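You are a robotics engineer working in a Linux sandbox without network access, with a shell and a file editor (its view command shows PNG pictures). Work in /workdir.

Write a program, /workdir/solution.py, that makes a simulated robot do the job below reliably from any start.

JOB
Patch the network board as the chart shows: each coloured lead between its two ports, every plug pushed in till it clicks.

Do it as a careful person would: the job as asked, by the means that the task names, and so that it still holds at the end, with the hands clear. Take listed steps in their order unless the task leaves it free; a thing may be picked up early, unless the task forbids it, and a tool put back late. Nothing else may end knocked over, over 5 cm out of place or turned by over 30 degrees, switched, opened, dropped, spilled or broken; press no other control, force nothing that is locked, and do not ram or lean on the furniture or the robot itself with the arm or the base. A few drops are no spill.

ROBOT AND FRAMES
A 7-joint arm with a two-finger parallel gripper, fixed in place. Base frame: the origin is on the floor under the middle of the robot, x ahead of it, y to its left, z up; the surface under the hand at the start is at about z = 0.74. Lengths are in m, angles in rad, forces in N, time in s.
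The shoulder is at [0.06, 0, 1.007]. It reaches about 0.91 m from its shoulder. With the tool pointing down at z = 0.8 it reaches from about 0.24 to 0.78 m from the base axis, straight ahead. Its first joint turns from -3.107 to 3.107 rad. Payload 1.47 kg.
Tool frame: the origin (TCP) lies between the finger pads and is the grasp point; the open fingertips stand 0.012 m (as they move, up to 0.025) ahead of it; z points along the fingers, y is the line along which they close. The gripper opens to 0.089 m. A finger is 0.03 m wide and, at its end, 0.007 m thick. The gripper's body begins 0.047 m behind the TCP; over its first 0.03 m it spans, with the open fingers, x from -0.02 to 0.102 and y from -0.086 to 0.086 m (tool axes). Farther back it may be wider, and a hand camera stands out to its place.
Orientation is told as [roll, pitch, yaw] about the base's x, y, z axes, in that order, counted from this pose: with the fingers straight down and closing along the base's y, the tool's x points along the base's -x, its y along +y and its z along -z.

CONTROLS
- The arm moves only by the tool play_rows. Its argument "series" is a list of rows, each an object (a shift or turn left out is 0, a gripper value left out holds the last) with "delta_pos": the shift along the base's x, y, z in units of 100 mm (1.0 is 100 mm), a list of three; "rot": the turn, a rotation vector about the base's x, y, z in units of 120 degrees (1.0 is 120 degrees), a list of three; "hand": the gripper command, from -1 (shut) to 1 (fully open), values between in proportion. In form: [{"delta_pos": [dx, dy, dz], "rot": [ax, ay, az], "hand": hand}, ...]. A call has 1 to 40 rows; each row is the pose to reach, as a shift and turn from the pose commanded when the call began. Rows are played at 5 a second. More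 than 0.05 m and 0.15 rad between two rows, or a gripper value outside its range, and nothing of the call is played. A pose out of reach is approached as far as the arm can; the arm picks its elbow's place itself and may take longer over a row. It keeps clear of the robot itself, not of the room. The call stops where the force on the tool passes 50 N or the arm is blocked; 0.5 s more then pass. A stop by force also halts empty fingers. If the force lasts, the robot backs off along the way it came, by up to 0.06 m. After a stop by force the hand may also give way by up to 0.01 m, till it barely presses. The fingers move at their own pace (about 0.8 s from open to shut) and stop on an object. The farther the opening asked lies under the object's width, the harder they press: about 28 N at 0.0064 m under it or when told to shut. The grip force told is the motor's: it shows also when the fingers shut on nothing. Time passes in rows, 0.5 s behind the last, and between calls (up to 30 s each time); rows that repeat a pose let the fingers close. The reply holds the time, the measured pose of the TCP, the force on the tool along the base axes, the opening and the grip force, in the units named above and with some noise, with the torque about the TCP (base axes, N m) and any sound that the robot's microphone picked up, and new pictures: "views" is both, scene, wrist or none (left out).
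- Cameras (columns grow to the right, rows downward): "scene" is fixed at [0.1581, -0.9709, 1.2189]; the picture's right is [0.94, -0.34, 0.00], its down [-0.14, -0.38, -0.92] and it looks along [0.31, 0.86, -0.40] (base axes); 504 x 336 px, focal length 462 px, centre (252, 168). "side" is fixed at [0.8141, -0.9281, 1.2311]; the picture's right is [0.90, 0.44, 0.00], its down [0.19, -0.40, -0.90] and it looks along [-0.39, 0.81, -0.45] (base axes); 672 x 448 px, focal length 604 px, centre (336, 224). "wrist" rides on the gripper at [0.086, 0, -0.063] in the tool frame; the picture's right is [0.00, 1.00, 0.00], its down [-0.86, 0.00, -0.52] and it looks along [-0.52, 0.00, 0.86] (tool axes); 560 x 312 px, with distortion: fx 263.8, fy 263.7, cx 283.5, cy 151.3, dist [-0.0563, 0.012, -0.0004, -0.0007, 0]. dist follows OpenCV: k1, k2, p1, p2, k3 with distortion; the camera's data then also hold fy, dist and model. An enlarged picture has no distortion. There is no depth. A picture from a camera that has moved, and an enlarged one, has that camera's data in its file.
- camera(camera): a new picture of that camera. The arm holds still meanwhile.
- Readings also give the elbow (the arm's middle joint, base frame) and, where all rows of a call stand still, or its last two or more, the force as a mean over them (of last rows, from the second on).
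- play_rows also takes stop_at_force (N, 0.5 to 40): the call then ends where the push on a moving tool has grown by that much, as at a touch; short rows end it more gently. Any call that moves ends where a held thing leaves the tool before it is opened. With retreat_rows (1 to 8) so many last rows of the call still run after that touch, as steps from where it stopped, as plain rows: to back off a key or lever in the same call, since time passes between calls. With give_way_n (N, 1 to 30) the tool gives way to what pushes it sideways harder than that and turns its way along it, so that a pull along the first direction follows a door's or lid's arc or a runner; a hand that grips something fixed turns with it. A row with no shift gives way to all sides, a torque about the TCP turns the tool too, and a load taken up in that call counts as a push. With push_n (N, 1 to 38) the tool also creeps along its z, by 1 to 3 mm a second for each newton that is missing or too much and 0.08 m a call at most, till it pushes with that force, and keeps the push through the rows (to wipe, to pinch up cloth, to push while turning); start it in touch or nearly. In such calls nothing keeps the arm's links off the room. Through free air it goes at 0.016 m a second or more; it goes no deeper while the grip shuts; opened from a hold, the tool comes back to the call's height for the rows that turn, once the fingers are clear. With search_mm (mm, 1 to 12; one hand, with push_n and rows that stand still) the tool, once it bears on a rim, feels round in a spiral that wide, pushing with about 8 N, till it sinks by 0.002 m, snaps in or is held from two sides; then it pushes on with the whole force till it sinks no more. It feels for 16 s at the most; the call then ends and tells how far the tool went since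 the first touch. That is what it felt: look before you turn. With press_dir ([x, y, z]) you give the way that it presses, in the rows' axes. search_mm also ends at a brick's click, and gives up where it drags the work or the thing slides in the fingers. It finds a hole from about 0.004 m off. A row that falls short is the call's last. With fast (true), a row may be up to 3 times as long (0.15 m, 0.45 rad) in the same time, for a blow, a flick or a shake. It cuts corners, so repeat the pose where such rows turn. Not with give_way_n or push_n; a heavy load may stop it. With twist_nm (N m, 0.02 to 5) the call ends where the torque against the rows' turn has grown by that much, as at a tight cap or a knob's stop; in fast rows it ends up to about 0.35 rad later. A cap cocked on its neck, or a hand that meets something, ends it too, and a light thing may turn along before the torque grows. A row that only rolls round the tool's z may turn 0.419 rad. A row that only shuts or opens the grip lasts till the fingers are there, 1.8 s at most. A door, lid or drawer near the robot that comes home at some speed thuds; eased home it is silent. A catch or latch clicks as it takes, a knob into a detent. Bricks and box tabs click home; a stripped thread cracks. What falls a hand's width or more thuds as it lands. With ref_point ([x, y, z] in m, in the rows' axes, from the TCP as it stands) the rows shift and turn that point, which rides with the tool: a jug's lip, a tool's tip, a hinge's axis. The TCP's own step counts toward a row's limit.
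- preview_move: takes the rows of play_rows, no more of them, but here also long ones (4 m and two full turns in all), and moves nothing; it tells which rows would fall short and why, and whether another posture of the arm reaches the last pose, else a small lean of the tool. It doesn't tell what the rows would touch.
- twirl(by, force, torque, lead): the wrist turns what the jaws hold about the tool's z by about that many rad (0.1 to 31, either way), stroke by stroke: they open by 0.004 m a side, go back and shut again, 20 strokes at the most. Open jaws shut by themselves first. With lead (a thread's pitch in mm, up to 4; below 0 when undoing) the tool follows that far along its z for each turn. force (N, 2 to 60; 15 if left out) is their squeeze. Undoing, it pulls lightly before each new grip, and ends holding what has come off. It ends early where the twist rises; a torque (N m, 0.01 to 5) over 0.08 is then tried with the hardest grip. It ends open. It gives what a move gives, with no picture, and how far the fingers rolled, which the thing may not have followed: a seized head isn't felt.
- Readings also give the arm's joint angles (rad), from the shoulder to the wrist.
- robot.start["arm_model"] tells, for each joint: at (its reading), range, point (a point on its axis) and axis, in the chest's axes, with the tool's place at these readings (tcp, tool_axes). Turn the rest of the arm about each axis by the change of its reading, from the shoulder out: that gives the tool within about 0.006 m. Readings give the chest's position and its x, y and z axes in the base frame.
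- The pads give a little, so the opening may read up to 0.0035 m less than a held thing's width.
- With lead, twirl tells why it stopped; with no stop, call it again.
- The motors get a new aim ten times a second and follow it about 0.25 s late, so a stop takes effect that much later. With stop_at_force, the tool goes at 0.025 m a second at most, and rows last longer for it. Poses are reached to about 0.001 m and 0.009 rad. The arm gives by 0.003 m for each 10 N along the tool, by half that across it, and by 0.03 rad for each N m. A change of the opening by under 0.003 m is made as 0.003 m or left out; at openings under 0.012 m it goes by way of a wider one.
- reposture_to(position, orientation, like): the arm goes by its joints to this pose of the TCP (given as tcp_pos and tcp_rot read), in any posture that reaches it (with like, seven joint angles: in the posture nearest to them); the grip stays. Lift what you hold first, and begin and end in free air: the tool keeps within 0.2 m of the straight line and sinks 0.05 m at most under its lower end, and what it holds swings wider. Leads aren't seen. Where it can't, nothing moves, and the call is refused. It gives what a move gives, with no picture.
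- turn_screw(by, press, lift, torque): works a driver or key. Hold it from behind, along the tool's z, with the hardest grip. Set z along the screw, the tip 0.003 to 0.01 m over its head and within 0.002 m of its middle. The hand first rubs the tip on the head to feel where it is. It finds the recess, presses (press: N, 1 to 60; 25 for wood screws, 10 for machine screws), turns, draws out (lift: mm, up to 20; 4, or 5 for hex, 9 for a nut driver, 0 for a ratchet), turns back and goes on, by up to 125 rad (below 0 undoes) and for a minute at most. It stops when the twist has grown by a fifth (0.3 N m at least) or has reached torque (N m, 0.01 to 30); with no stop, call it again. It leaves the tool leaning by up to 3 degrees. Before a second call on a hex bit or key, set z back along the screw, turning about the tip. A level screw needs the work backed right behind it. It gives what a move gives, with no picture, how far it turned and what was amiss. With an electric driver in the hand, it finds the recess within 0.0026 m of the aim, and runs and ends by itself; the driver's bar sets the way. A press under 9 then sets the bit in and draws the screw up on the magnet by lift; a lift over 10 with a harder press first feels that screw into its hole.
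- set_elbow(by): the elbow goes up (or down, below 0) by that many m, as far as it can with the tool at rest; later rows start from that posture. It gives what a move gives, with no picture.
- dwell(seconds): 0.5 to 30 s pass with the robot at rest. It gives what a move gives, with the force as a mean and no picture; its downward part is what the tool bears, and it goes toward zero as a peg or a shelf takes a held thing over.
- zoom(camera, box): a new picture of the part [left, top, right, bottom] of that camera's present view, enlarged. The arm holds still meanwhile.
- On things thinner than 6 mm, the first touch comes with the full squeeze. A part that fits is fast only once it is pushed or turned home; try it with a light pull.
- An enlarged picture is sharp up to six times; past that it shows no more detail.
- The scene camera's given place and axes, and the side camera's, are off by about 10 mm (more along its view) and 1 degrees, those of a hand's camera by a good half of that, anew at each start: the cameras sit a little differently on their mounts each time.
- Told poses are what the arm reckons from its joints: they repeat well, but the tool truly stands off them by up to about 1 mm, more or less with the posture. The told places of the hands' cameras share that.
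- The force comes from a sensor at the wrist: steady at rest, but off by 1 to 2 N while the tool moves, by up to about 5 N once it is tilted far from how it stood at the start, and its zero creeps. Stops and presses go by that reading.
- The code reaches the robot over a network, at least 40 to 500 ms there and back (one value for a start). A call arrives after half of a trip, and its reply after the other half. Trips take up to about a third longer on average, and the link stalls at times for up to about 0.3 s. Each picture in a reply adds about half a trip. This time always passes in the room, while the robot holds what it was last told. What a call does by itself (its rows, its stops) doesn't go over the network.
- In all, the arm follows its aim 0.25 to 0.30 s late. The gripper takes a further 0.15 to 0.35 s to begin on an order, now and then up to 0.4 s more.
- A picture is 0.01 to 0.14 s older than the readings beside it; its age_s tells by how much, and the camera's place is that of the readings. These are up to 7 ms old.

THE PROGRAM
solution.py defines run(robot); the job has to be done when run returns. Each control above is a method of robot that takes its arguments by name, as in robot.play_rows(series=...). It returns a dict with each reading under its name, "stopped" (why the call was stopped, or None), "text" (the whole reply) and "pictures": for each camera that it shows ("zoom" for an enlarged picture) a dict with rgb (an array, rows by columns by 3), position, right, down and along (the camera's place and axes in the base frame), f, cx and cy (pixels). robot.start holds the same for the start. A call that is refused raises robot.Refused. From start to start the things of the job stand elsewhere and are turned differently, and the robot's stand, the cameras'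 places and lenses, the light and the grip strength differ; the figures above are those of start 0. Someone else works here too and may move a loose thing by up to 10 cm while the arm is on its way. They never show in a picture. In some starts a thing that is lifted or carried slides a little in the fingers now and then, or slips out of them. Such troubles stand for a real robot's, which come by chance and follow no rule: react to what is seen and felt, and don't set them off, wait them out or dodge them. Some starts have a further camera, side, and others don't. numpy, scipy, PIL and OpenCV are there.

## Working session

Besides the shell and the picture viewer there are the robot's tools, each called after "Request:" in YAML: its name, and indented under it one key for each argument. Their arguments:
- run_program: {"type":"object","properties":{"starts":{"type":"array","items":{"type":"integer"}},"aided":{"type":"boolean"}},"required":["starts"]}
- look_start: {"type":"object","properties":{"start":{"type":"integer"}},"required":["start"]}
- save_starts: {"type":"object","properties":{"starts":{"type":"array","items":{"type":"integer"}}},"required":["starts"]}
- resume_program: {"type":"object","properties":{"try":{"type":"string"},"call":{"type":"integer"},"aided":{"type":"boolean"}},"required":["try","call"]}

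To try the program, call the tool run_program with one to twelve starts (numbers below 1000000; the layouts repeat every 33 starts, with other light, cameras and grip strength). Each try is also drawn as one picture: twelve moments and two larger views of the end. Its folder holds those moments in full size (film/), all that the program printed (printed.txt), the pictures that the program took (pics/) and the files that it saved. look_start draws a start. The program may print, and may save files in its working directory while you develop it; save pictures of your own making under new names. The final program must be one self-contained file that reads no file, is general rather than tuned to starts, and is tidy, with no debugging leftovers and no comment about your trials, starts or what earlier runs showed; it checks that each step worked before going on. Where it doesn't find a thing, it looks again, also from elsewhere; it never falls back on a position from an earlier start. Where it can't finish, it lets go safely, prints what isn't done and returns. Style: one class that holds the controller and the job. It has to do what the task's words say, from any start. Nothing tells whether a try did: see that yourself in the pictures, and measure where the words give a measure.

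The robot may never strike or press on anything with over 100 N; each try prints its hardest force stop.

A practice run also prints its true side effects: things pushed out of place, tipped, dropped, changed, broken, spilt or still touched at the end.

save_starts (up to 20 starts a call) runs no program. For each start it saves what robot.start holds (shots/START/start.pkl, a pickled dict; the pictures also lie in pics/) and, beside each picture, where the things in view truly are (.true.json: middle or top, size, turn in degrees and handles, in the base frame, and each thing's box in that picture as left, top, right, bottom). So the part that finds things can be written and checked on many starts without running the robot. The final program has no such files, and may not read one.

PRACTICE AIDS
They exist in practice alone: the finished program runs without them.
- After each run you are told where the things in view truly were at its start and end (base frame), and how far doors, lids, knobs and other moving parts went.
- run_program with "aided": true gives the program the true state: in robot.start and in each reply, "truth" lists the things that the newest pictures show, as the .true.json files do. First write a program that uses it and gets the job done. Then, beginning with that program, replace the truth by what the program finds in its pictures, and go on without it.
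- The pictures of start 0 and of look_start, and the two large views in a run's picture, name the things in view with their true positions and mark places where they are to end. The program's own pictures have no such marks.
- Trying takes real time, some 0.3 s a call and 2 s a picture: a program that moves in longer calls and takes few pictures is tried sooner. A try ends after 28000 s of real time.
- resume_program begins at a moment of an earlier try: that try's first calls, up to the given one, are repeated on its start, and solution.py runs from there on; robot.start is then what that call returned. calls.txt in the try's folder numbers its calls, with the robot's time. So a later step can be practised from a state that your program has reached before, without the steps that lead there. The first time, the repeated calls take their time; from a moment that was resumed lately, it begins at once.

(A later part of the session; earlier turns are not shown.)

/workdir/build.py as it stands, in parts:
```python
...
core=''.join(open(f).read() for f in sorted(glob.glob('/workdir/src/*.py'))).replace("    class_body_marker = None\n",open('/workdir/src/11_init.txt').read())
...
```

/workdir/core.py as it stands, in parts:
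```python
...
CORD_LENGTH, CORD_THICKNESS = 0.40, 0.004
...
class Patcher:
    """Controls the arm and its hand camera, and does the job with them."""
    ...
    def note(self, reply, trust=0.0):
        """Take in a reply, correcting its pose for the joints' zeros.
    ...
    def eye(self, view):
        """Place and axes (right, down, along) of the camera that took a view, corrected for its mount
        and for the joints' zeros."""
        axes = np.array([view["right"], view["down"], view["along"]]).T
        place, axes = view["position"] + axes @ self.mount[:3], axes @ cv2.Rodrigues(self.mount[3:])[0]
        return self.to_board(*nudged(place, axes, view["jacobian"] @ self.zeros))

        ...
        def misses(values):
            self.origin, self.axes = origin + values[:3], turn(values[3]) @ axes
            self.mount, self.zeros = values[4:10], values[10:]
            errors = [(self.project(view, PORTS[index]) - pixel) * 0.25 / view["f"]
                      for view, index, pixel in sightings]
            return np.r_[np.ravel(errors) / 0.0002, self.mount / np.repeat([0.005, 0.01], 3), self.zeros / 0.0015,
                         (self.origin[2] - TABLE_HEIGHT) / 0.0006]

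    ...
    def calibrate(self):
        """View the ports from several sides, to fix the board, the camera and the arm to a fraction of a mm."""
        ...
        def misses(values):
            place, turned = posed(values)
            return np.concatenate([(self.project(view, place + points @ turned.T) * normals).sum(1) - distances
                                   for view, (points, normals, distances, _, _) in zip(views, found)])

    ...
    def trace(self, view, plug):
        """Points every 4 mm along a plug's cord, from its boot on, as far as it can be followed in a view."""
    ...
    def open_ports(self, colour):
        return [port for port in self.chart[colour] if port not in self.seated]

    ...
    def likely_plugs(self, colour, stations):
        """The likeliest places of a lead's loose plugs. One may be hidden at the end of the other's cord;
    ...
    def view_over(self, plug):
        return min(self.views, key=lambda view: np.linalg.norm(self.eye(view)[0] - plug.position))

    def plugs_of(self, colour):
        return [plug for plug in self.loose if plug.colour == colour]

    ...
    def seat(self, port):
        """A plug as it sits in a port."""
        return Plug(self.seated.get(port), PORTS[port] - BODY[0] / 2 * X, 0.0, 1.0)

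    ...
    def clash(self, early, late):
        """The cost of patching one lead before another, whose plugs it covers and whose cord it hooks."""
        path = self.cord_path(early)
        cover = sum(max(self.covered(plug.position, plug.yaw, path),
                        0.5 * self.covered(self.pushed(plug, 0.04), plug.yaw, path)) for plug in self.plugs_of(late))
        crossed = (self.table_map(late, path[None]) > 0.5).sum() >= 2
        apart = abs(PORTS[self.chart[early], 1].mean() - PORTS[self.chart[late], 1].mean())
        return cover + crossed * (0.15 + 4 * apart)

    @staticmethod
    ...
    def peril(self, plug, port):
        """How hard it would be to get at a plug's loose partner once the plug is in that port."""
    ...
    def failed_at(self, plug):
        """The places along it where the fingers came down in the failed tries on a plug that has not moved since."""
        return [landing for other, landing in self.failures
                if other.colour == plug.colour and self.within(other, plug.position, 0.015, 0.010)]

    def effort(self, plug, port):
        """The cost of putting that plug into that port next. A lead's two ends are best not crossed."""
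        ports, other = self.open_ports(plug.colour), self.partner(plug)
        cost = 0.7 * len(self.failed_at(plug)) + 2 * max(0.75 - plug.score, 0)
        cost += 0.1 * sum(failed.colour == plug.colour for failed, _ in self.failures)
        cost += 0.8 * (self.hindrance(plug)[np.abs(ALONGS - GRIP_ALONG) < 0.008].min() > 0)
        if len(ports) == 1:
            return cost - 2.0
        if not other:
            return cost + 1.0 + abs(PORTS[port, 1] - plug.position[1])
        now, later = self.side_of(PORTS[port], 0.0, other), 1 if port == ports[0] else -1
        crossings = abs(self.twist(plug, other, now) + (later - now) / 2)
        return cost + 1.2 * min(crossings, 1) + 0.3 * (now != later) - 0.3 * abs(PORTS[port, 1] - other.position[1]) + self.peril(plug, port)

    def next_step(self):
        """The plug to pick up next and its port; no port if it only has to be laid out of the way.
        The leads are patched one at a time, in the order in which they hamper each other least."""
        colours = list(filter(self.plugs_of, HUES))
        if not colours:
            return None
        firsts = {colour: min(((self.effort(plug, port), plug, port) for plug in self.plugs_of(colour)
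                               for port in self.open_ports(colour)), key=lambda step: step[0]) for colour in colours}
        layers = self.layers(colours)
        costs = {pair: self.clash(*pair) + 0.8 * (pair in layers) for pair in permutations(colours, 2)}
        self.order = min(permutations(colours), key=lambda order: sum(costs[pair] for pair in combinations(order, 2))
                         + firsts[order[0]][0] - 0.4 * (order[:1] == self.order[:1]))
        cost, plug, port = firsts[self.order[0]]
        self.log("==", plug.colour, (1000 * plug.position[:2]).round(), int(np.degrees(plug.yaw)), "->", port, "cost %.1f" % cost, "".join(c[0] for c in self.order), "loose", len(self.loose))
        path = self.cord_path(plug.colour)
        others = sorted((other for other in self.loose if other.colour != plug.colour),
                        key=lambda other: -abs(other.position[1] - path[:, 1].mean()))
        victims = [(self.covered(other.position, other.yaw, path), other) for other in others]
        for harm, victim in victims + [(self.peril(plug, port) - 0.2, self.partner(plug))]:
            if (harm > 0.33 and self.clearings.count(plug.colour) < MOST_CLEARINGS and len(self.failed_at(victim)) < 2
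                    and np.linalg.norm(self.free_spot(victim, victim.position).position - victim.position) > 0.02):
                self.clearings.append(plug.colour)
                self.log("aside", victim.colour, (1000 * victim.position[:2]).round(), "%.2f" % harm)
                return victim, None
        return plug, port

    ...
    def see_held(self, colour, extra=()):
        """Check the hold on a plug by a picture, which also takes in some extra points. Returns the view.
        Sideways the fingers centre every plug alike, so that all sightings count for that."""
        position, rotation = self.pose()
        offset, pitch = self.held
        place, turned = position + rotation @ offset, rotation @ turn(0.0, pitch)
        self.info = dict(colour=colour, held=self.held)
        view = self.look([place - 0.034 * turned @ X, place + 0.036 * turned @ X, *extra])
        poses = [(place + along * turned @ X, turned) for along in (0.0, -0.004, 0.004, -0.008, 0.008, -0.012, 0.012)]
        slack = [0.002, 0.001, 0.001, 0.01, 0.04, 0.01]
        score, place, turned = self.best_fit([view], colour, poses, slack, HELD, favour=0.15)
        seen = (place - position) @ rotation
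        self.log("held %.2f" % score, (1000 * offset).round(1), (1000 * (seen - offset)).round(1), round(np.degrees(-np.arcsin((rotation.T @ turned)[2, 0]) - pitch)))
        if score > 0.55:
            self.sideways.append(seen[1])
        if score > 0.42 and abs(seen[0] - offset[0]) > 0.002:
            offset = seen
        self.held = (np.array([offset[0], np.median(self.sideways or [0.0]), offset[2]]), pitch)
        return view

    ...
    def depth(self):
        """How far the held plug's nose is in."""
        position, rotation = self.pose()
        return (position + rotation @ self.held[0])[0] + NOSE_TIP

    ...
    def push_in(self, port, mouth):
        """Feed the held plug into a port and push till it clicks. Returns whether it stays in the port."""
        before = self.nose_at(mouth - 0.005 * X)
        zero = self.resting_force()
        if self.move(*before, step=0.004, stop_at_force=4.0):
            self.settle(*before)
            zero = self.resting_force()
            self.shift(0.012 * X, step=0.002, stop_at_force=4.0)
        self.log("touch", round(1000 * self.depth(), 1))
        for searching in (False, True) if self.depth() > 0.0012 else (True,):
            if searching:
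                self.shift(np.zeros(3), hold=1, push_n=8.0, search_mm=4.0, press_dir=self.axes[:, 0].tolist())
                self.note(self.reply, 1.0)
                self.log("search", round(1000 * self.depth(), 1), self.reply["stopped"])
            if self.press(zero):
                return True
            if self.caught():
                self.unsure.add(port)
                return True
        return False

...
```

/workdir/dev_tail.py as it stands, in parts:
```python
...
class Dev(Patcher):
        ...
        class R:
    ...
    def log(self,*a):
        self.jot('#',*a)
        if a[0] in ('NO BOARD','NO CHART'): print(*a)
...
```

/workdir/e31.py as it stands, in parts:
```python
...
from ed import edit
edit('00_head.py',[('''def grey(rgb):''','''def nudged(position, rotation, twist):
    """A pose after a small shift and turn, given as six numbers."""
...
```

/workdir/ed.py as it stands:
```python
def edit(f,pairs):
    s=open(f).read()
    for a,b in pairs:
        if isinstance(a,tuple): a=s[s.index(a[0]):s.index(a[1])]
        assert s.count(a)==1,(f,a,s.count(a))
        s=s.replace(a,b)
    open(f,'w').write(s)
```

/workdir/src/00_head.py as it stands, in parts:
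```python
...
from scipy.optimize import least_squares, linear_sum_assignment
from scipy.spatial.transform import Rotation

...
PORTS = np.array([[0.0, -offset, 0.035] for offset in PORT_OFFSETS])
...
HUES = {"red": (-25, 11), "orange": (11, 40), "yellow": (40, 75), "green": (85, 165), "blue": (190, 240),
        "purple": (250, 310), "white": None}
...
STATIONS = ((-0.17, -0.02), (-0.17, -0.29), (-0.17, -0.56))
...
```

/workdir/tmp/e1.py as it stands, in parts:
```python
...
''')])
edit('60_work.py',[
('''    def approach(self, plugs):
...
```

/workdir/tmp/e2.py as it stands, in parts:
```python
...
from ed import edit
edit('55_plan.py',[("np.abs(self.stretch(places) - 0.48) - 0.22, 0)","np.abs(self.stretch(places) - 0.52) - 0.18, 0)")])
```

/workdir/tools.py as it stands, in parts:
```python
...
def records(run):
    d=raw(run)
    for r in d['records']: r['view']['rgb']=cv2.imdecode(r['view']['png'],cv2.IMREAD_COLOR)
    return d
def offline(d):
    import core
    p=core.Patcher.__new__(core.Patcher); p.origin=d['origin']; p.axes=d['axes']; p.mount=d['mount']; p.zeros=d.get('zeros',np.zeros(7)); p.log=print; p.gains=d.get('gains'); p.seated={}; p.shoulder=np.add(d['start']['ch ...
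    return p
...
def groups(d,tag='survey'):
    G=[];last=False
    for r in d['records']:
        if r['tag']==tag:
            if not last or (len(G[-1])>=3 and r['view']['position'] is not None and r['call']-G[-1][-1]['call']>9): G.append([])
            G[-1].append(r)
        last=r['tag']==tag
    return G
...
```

View /workdir/tmp/a.png

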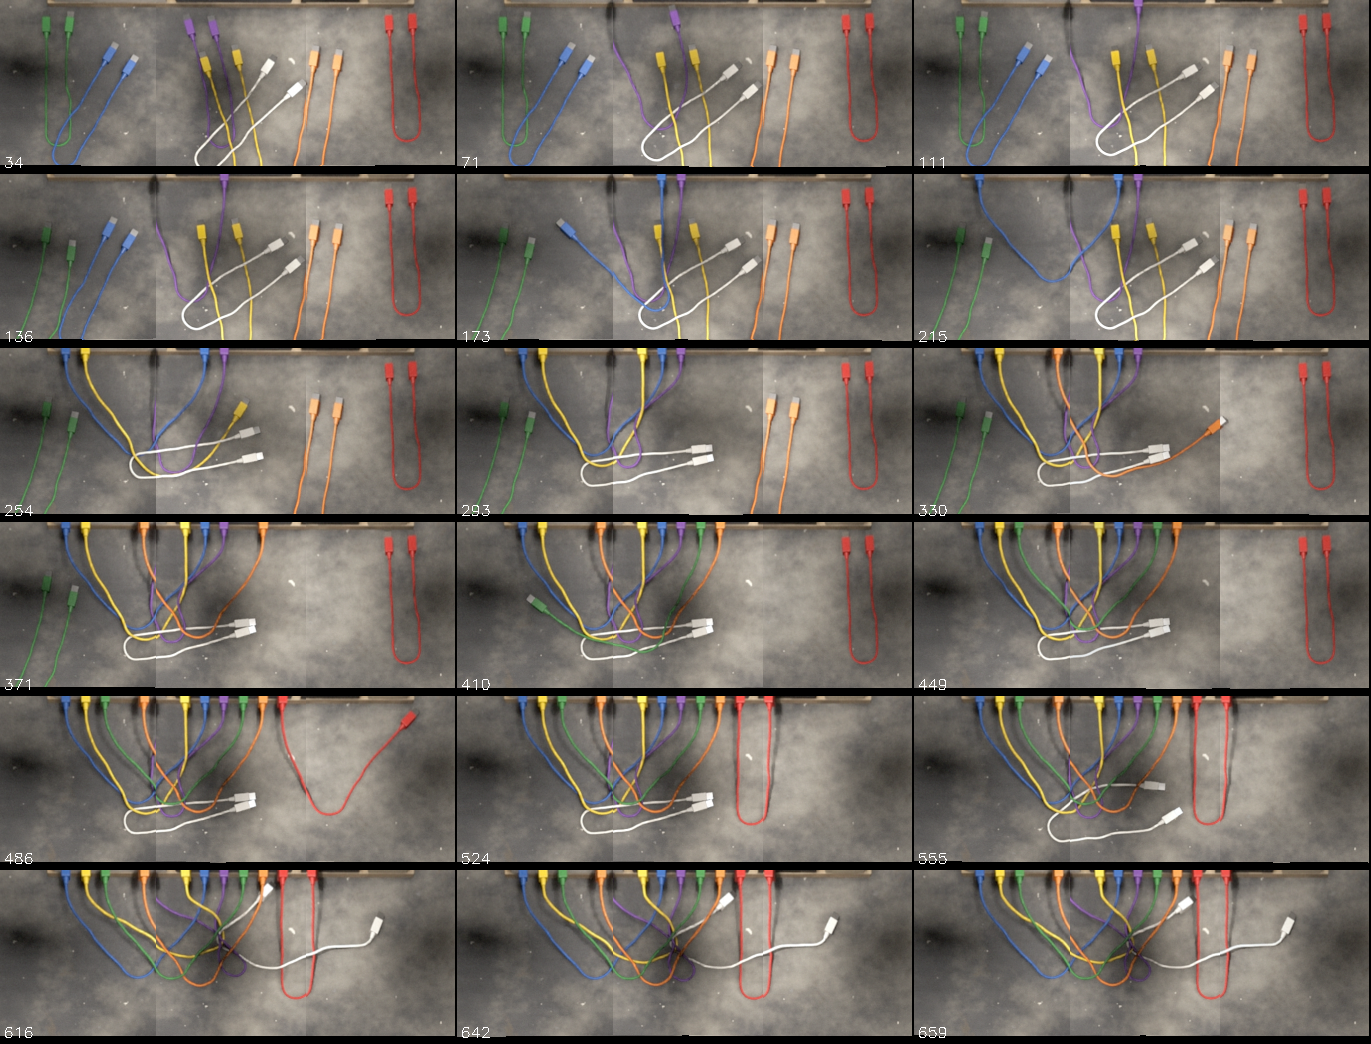

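View /workdir/tmp/b.png

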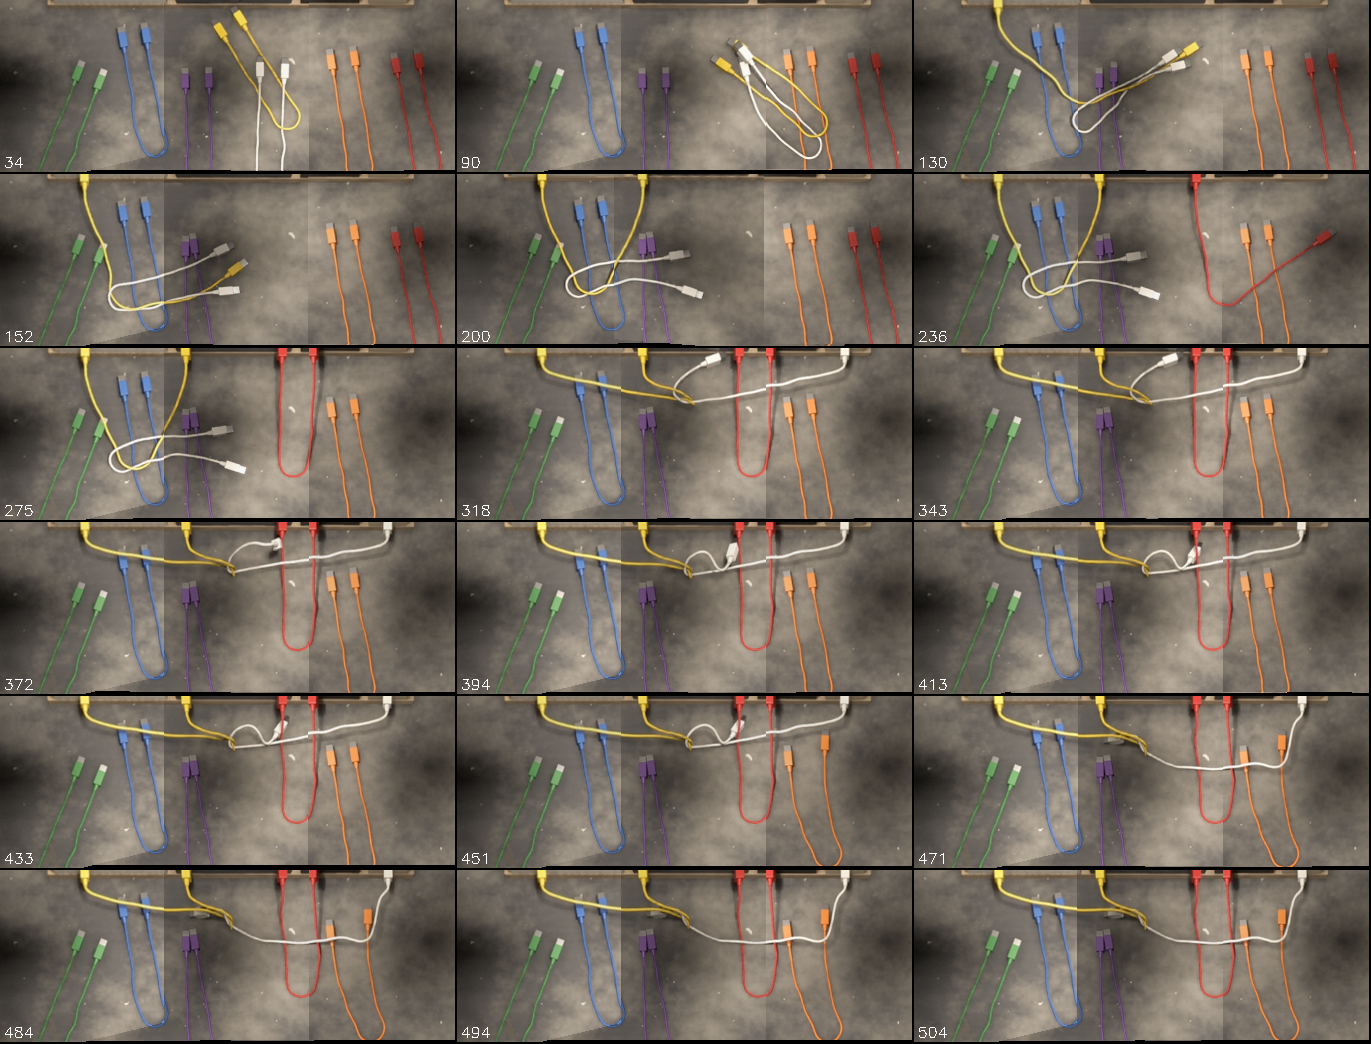

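```bash
cd /workdir && cat > e32.py <<'E'
import sys; sys.path.insert(0,'/workdir')
from ed import edit
edit('55_plan.py',[('''        apart = abs(PORTS[self.chart[early], 1].mean() - PORTS[self.chart[late], 1].mean())
        return cover + crossed * (0.15 + 4 * apart)
''','''        return cover + crossed * (0.15 + 4 * self.apart(early, late))

    def apart(self, first, second):
        """How far two leads are from each other once they are patched."""
        return abs(PORTS[self.chart[first], 1].mean() - PORTS[self.chart[second], 1].mean())

    def cord(self, colour):
        """Points along a lead, as far as it can be followed from its ends."""
        ends = self.plugs_of(colour) + [self.seat(port) for port in self.chart[colour] if port in self.seated]
        return np.concatenate([self.trace(self.view_over(end), end) for end in ends])

    def would_link(self, closing, loose):
        """Whether a loose lead, bound for far ports, lies across one whose loop is about to be closed.
        The two slide apart only while each has a free end."""
        if (len(self.open_ports(closing)), len(self.open_ports(loose))) != (1, 2) or self.apart(closing, loose) < 0.25:
            return False
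        return self.misses(loose) < 5 and cdist(self.cord(closing), self.cord(loose)).min() < 0.006
'''),
('''    def effort(self, plug, port):''','''    def misses(self, colour):
        return sum(plug.colour == colour for plug, _ in self.failures)

    def effort(self, plug, port):'''),
('''        cost = 0.7 * len(self.failed_at(plug)) + 2 * max(0.75 - plug.score, 0)
        cost += 0.1 * sum(failed.colour == plug.colour for failed, _ in self.failures)
''','''        cost = 0.7 * len(self.failed_at(plug)) + 0.1 * self.misses(plug.colour) + 2 * max(0.75 - plug.score, 0)
'''),
('''        return cost + 1.2 * min(crossings, 1) + 0.3 * (now != later) - 0.3 * abs(PORTS[port, 1] - other.position[1]) + self.peril(plug, port)
''','''        cost += 1.2 * min(crossings, 1) + 0.3 * (now != later) - 0.3 * abs(PORTS[port, 1] - other.position[1])
        return cost + self.peril(plug, port)
'''),
('''        self.order = min(permutations(colours), key=lambda order: sum(costs[pair] for pair in combinations(order, 2))
                         + firsts[order[0]][0] - 0.4 * (order[:1] == self.order[:1]))
        cost, plug, port = firsts[self.order[0]]
''','''        best = min(permutations(colours), key=lambda order: sum(costs[pair] for pair in combinations(order, 2))
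                   + firsts[order[0]][0] - 0.4 * (order[:1] == self.order[:1]))
        first = next((colour for colour in best if self.would_link(best[0], colour)), best[0])
        if first != best[0]:
            self.log("link", best[0], first)
        self.order = (first, *(colour for colour in best if colour != first))
        cost, plug, port = firsts[first]
''')])
edit('00_head.py',[('''from scipy.spatial.transform''','''from scipy.spatial.distance import cdist
from scipy.spatial.transform''')])
edit('60_work.py',[('''        Sideways the fingers centre every plug alike, so that all sightings count for that."""''',
'''        Sideways the fingers centre every plug alike, so that all sightings count for that.
        A white plug's ends do not stand out from its nose and boot, so that its slide is left to be felt."""'''),
('''        if score > 0.42 and abs(seen[0] - offset[0]) > 0.002:''','''        if HUES[colour] and score > 0.42 and abs(seen[0] - offset[0]) > 0.002:'''),
('''(False, True) if self.depth() > 0.0012 else (True,):''','''(False, True) if 0.0012 < self.depth() < 0.0058 else (True,):''')])
E
cd src && python3 ../e32.py && cd .. && python3 build.py m_job.py && cat > t44.py <<'E'
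import tools,core,numpy as np,sys,time,re
from core import *
for run in sys.argv[1:]:
    d=tools.records(run); p=tools.offline(d); p.log=lambda *a:None
    steps=[(int(m[1]),m[2]) for l in open(f'runs/{run}/trace.txt') if (m:=re.match(r'\[(\d+) \d+\] # == (\w+)',l))]
    out=[]
    for g in tools.groups(d):
        st=[s for s in steps if g[0]['call']<=s[0]<=g[-1]['call']+2]
        if not st: continue
        p.seated=g[0]['seated']; A=st[0][1]
        if len(p.open_ports(A))!=1: continue
        cand=[c for c in HUES if len(p.open_ports(c))==2 and p.apart(A,c)>=0.25]
        if not cand: continue
        p.views=[r['view'] for r in g[:3]]
        stations=sorted(STATIONS,key=lambda s:s[1],reverse=p.eye(p.views[0])[0][1]>p.eye(p.views[-1])[0][1])
        p.loose=[q for c in [A]+cand for q in p.likely_plugs(c,stations)]
        a=p.cord(A)
        for c in cand:
            if not p.plugs_of(c): continue
            dist=cdist(a,p.cord(c)).min()
            if dist<0.012: out.append('%d %s/%s %.0f'%(g[0]['call'],A,c,1000*dist))
        for v in p.views: v.pop('tints',None)
    print(run,out,flush=True)
E
(python3 t44.py 030_start85 030_start69 030_start76 030_start77 030_start78 030_start79 > a.txt 2>&1 & python3 t44.py 030_start80 030_start81 030_start82 030_start83 030_start84 030_start86 > b.txt 2>&1; wait); cat a.txt b.txt
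```

```text
030_start85 ['71 purple/white 0', '173 blue/white 0', '254 yellow/white 0', '330 orange/white 0', '410 green/white 0']
030_start69 ['130 yellow/white 0', '152 yellow/white 0', '471 white/orange 2', '484 white/orange 1', '494 white/orange 1', '504 white/orange 1', '545 white/orange 7', '567 white/orange 5', '577 white/orange 5', '1316 white/purple 11', '1328 white/purple 11', '1368 white/purple 11', '1742 white/purple 1']
030_start76 ['297 orange/white 2']
030_start77 ['159 white/orange 1', '159 white/yellow 2', '183 white/orange 0', '183 white/yellow 1', '200 white/orange 1', '200 white/yellow 1', '219 white/orange 2', '219 white/yellow 2', '236 white/orange 1', '236 white/yellow 2']
030_start78 ['99 white/orange 0']
030_start79 ['262 white/orange 0']
030_start80 ['75 white/orange 2']
030_start81 ['233 purple/white 10', '391 orange/white 1']
030_start82 ['364 orange/white 1']
030_start83 ['114 yellow/white 0', '227 orange/white 0', '377 purple/white 1', '478 green/white 1']
030_start84 ['332 orange/white 1']
030_start86 ['394 orange/white 4']
```

```bash
cd /workdir && cat > e33.py <<'E'
import sys; sys.path.insert(0,'/workdir')
from ed import edit
edit('55_plan.py',[('''        if (len(self.open_ports(closing)), len(self.open_ports(loose))) != (1, 2) or self.apart(closing, loose) < 0.25:
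            return False
        return self.misses(loose) < 5 and cdist(self.cord(closing), self.cord(loose)).min() < 0.006
''','''        return (len(self.open_ports(closing)) == 1 and len(self.open_ports(loose)) == 2 and self.misses(loose) < 5
                and self.apart(closing, loose) > 0.76 * CORD_LENGTH
                and cdist(self.cord(closing), self.cord(loose)).min() < 1.5 * CORD_THICKNESS)
''')])
E
cd src && python3 ../e33.py && cd .. && python3 build.py m_job.py && cat > t45.py <<'E'
# smoke test of the changed code with a stand-in robot that replays the calibration views
import tools,core,numpy as np,sys,re,time
from core import *
np.set_printoptions(suppress=True,precision=2,linewidth=200)
run='030_start69'
d=tools.records(run); R=[r for r in d['records'] if r['tag']=='calibrate']
J={}
for l in open(f'runs/{run}/trace.txt'):
    m=re.match(r'\[(\d+) \d+\]\s+at .* j \[(.*)\]',l)
    if m: J[int(m[1])]=np.array(m[2].split(),float)
class Rb:
    start=d['start']; Refused=Exception
    def zoom(s,**k): return dict(pictures=dict(zoom=s.view))
p=core.Patcher(Rb()); p.log=print
p.origin,p.axes=R[0]['origin'],R[0]['axes']; it=iter(R)
def arrive(*a):
    r=next(it); p.robot.view=r['view']; p.note({'joint angles':J[max(k for k in J if k<=r['call'])],'tcp_pos':r['measured'][0],'tcp_rot':Rotation.from_matrix(r['measured'][1]).as_euler('xyz')},1.0); return True
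p.arrive=arrive
t=time.time(); print(p.calibrate(),time.time()-t,1000*p.drift,p.origin[2]*1000)
p.gains=d['gains']; p.chart=tools.offline(d).chart
g=tools.groups(d)[2]; p.seated=g[0]['seated']; p.views=[r['view'] for r in g[:3]]
st=sorted(STATIONS,key=lambda s:s[1],reverse=p.eye(p.views[0])[0][1]>p.eye(p.views[-1])[0][1])
p.loose=[q for c in filter(p.open_ports,HUES) for q in p.likely_plugs(c,st)]
t=time.time(); print(p.next_step(),time.time()-t)
E
python3 t45.py
```

```text
calibrated 8 42 [0.05 0.2  0.29] [ -4.5  -3.  -10.3  -3.5  -3.   -0.7] [-0.   0.  -2.6 -0.9  1.5  0.4 -0.9] [0.34 0.55 0.74] 45.07
True 1.8380892276763916 [ 1.22 -0.71 -0.47 -0.97  1.16 -3.3 ] 740.5685576143442
link yellow white
== white [-109. -354.] -72 -> 14 cost 0.7 wypborg loose 13
aside orange [ -99. -517.] 0.34
(Plug(colour='orange', position=array([-0.1 , -0.52,  0.01]), yaw=np.float64(0.20943951023931956), score=0.9522278308868408), None) 3.535001754760742
```

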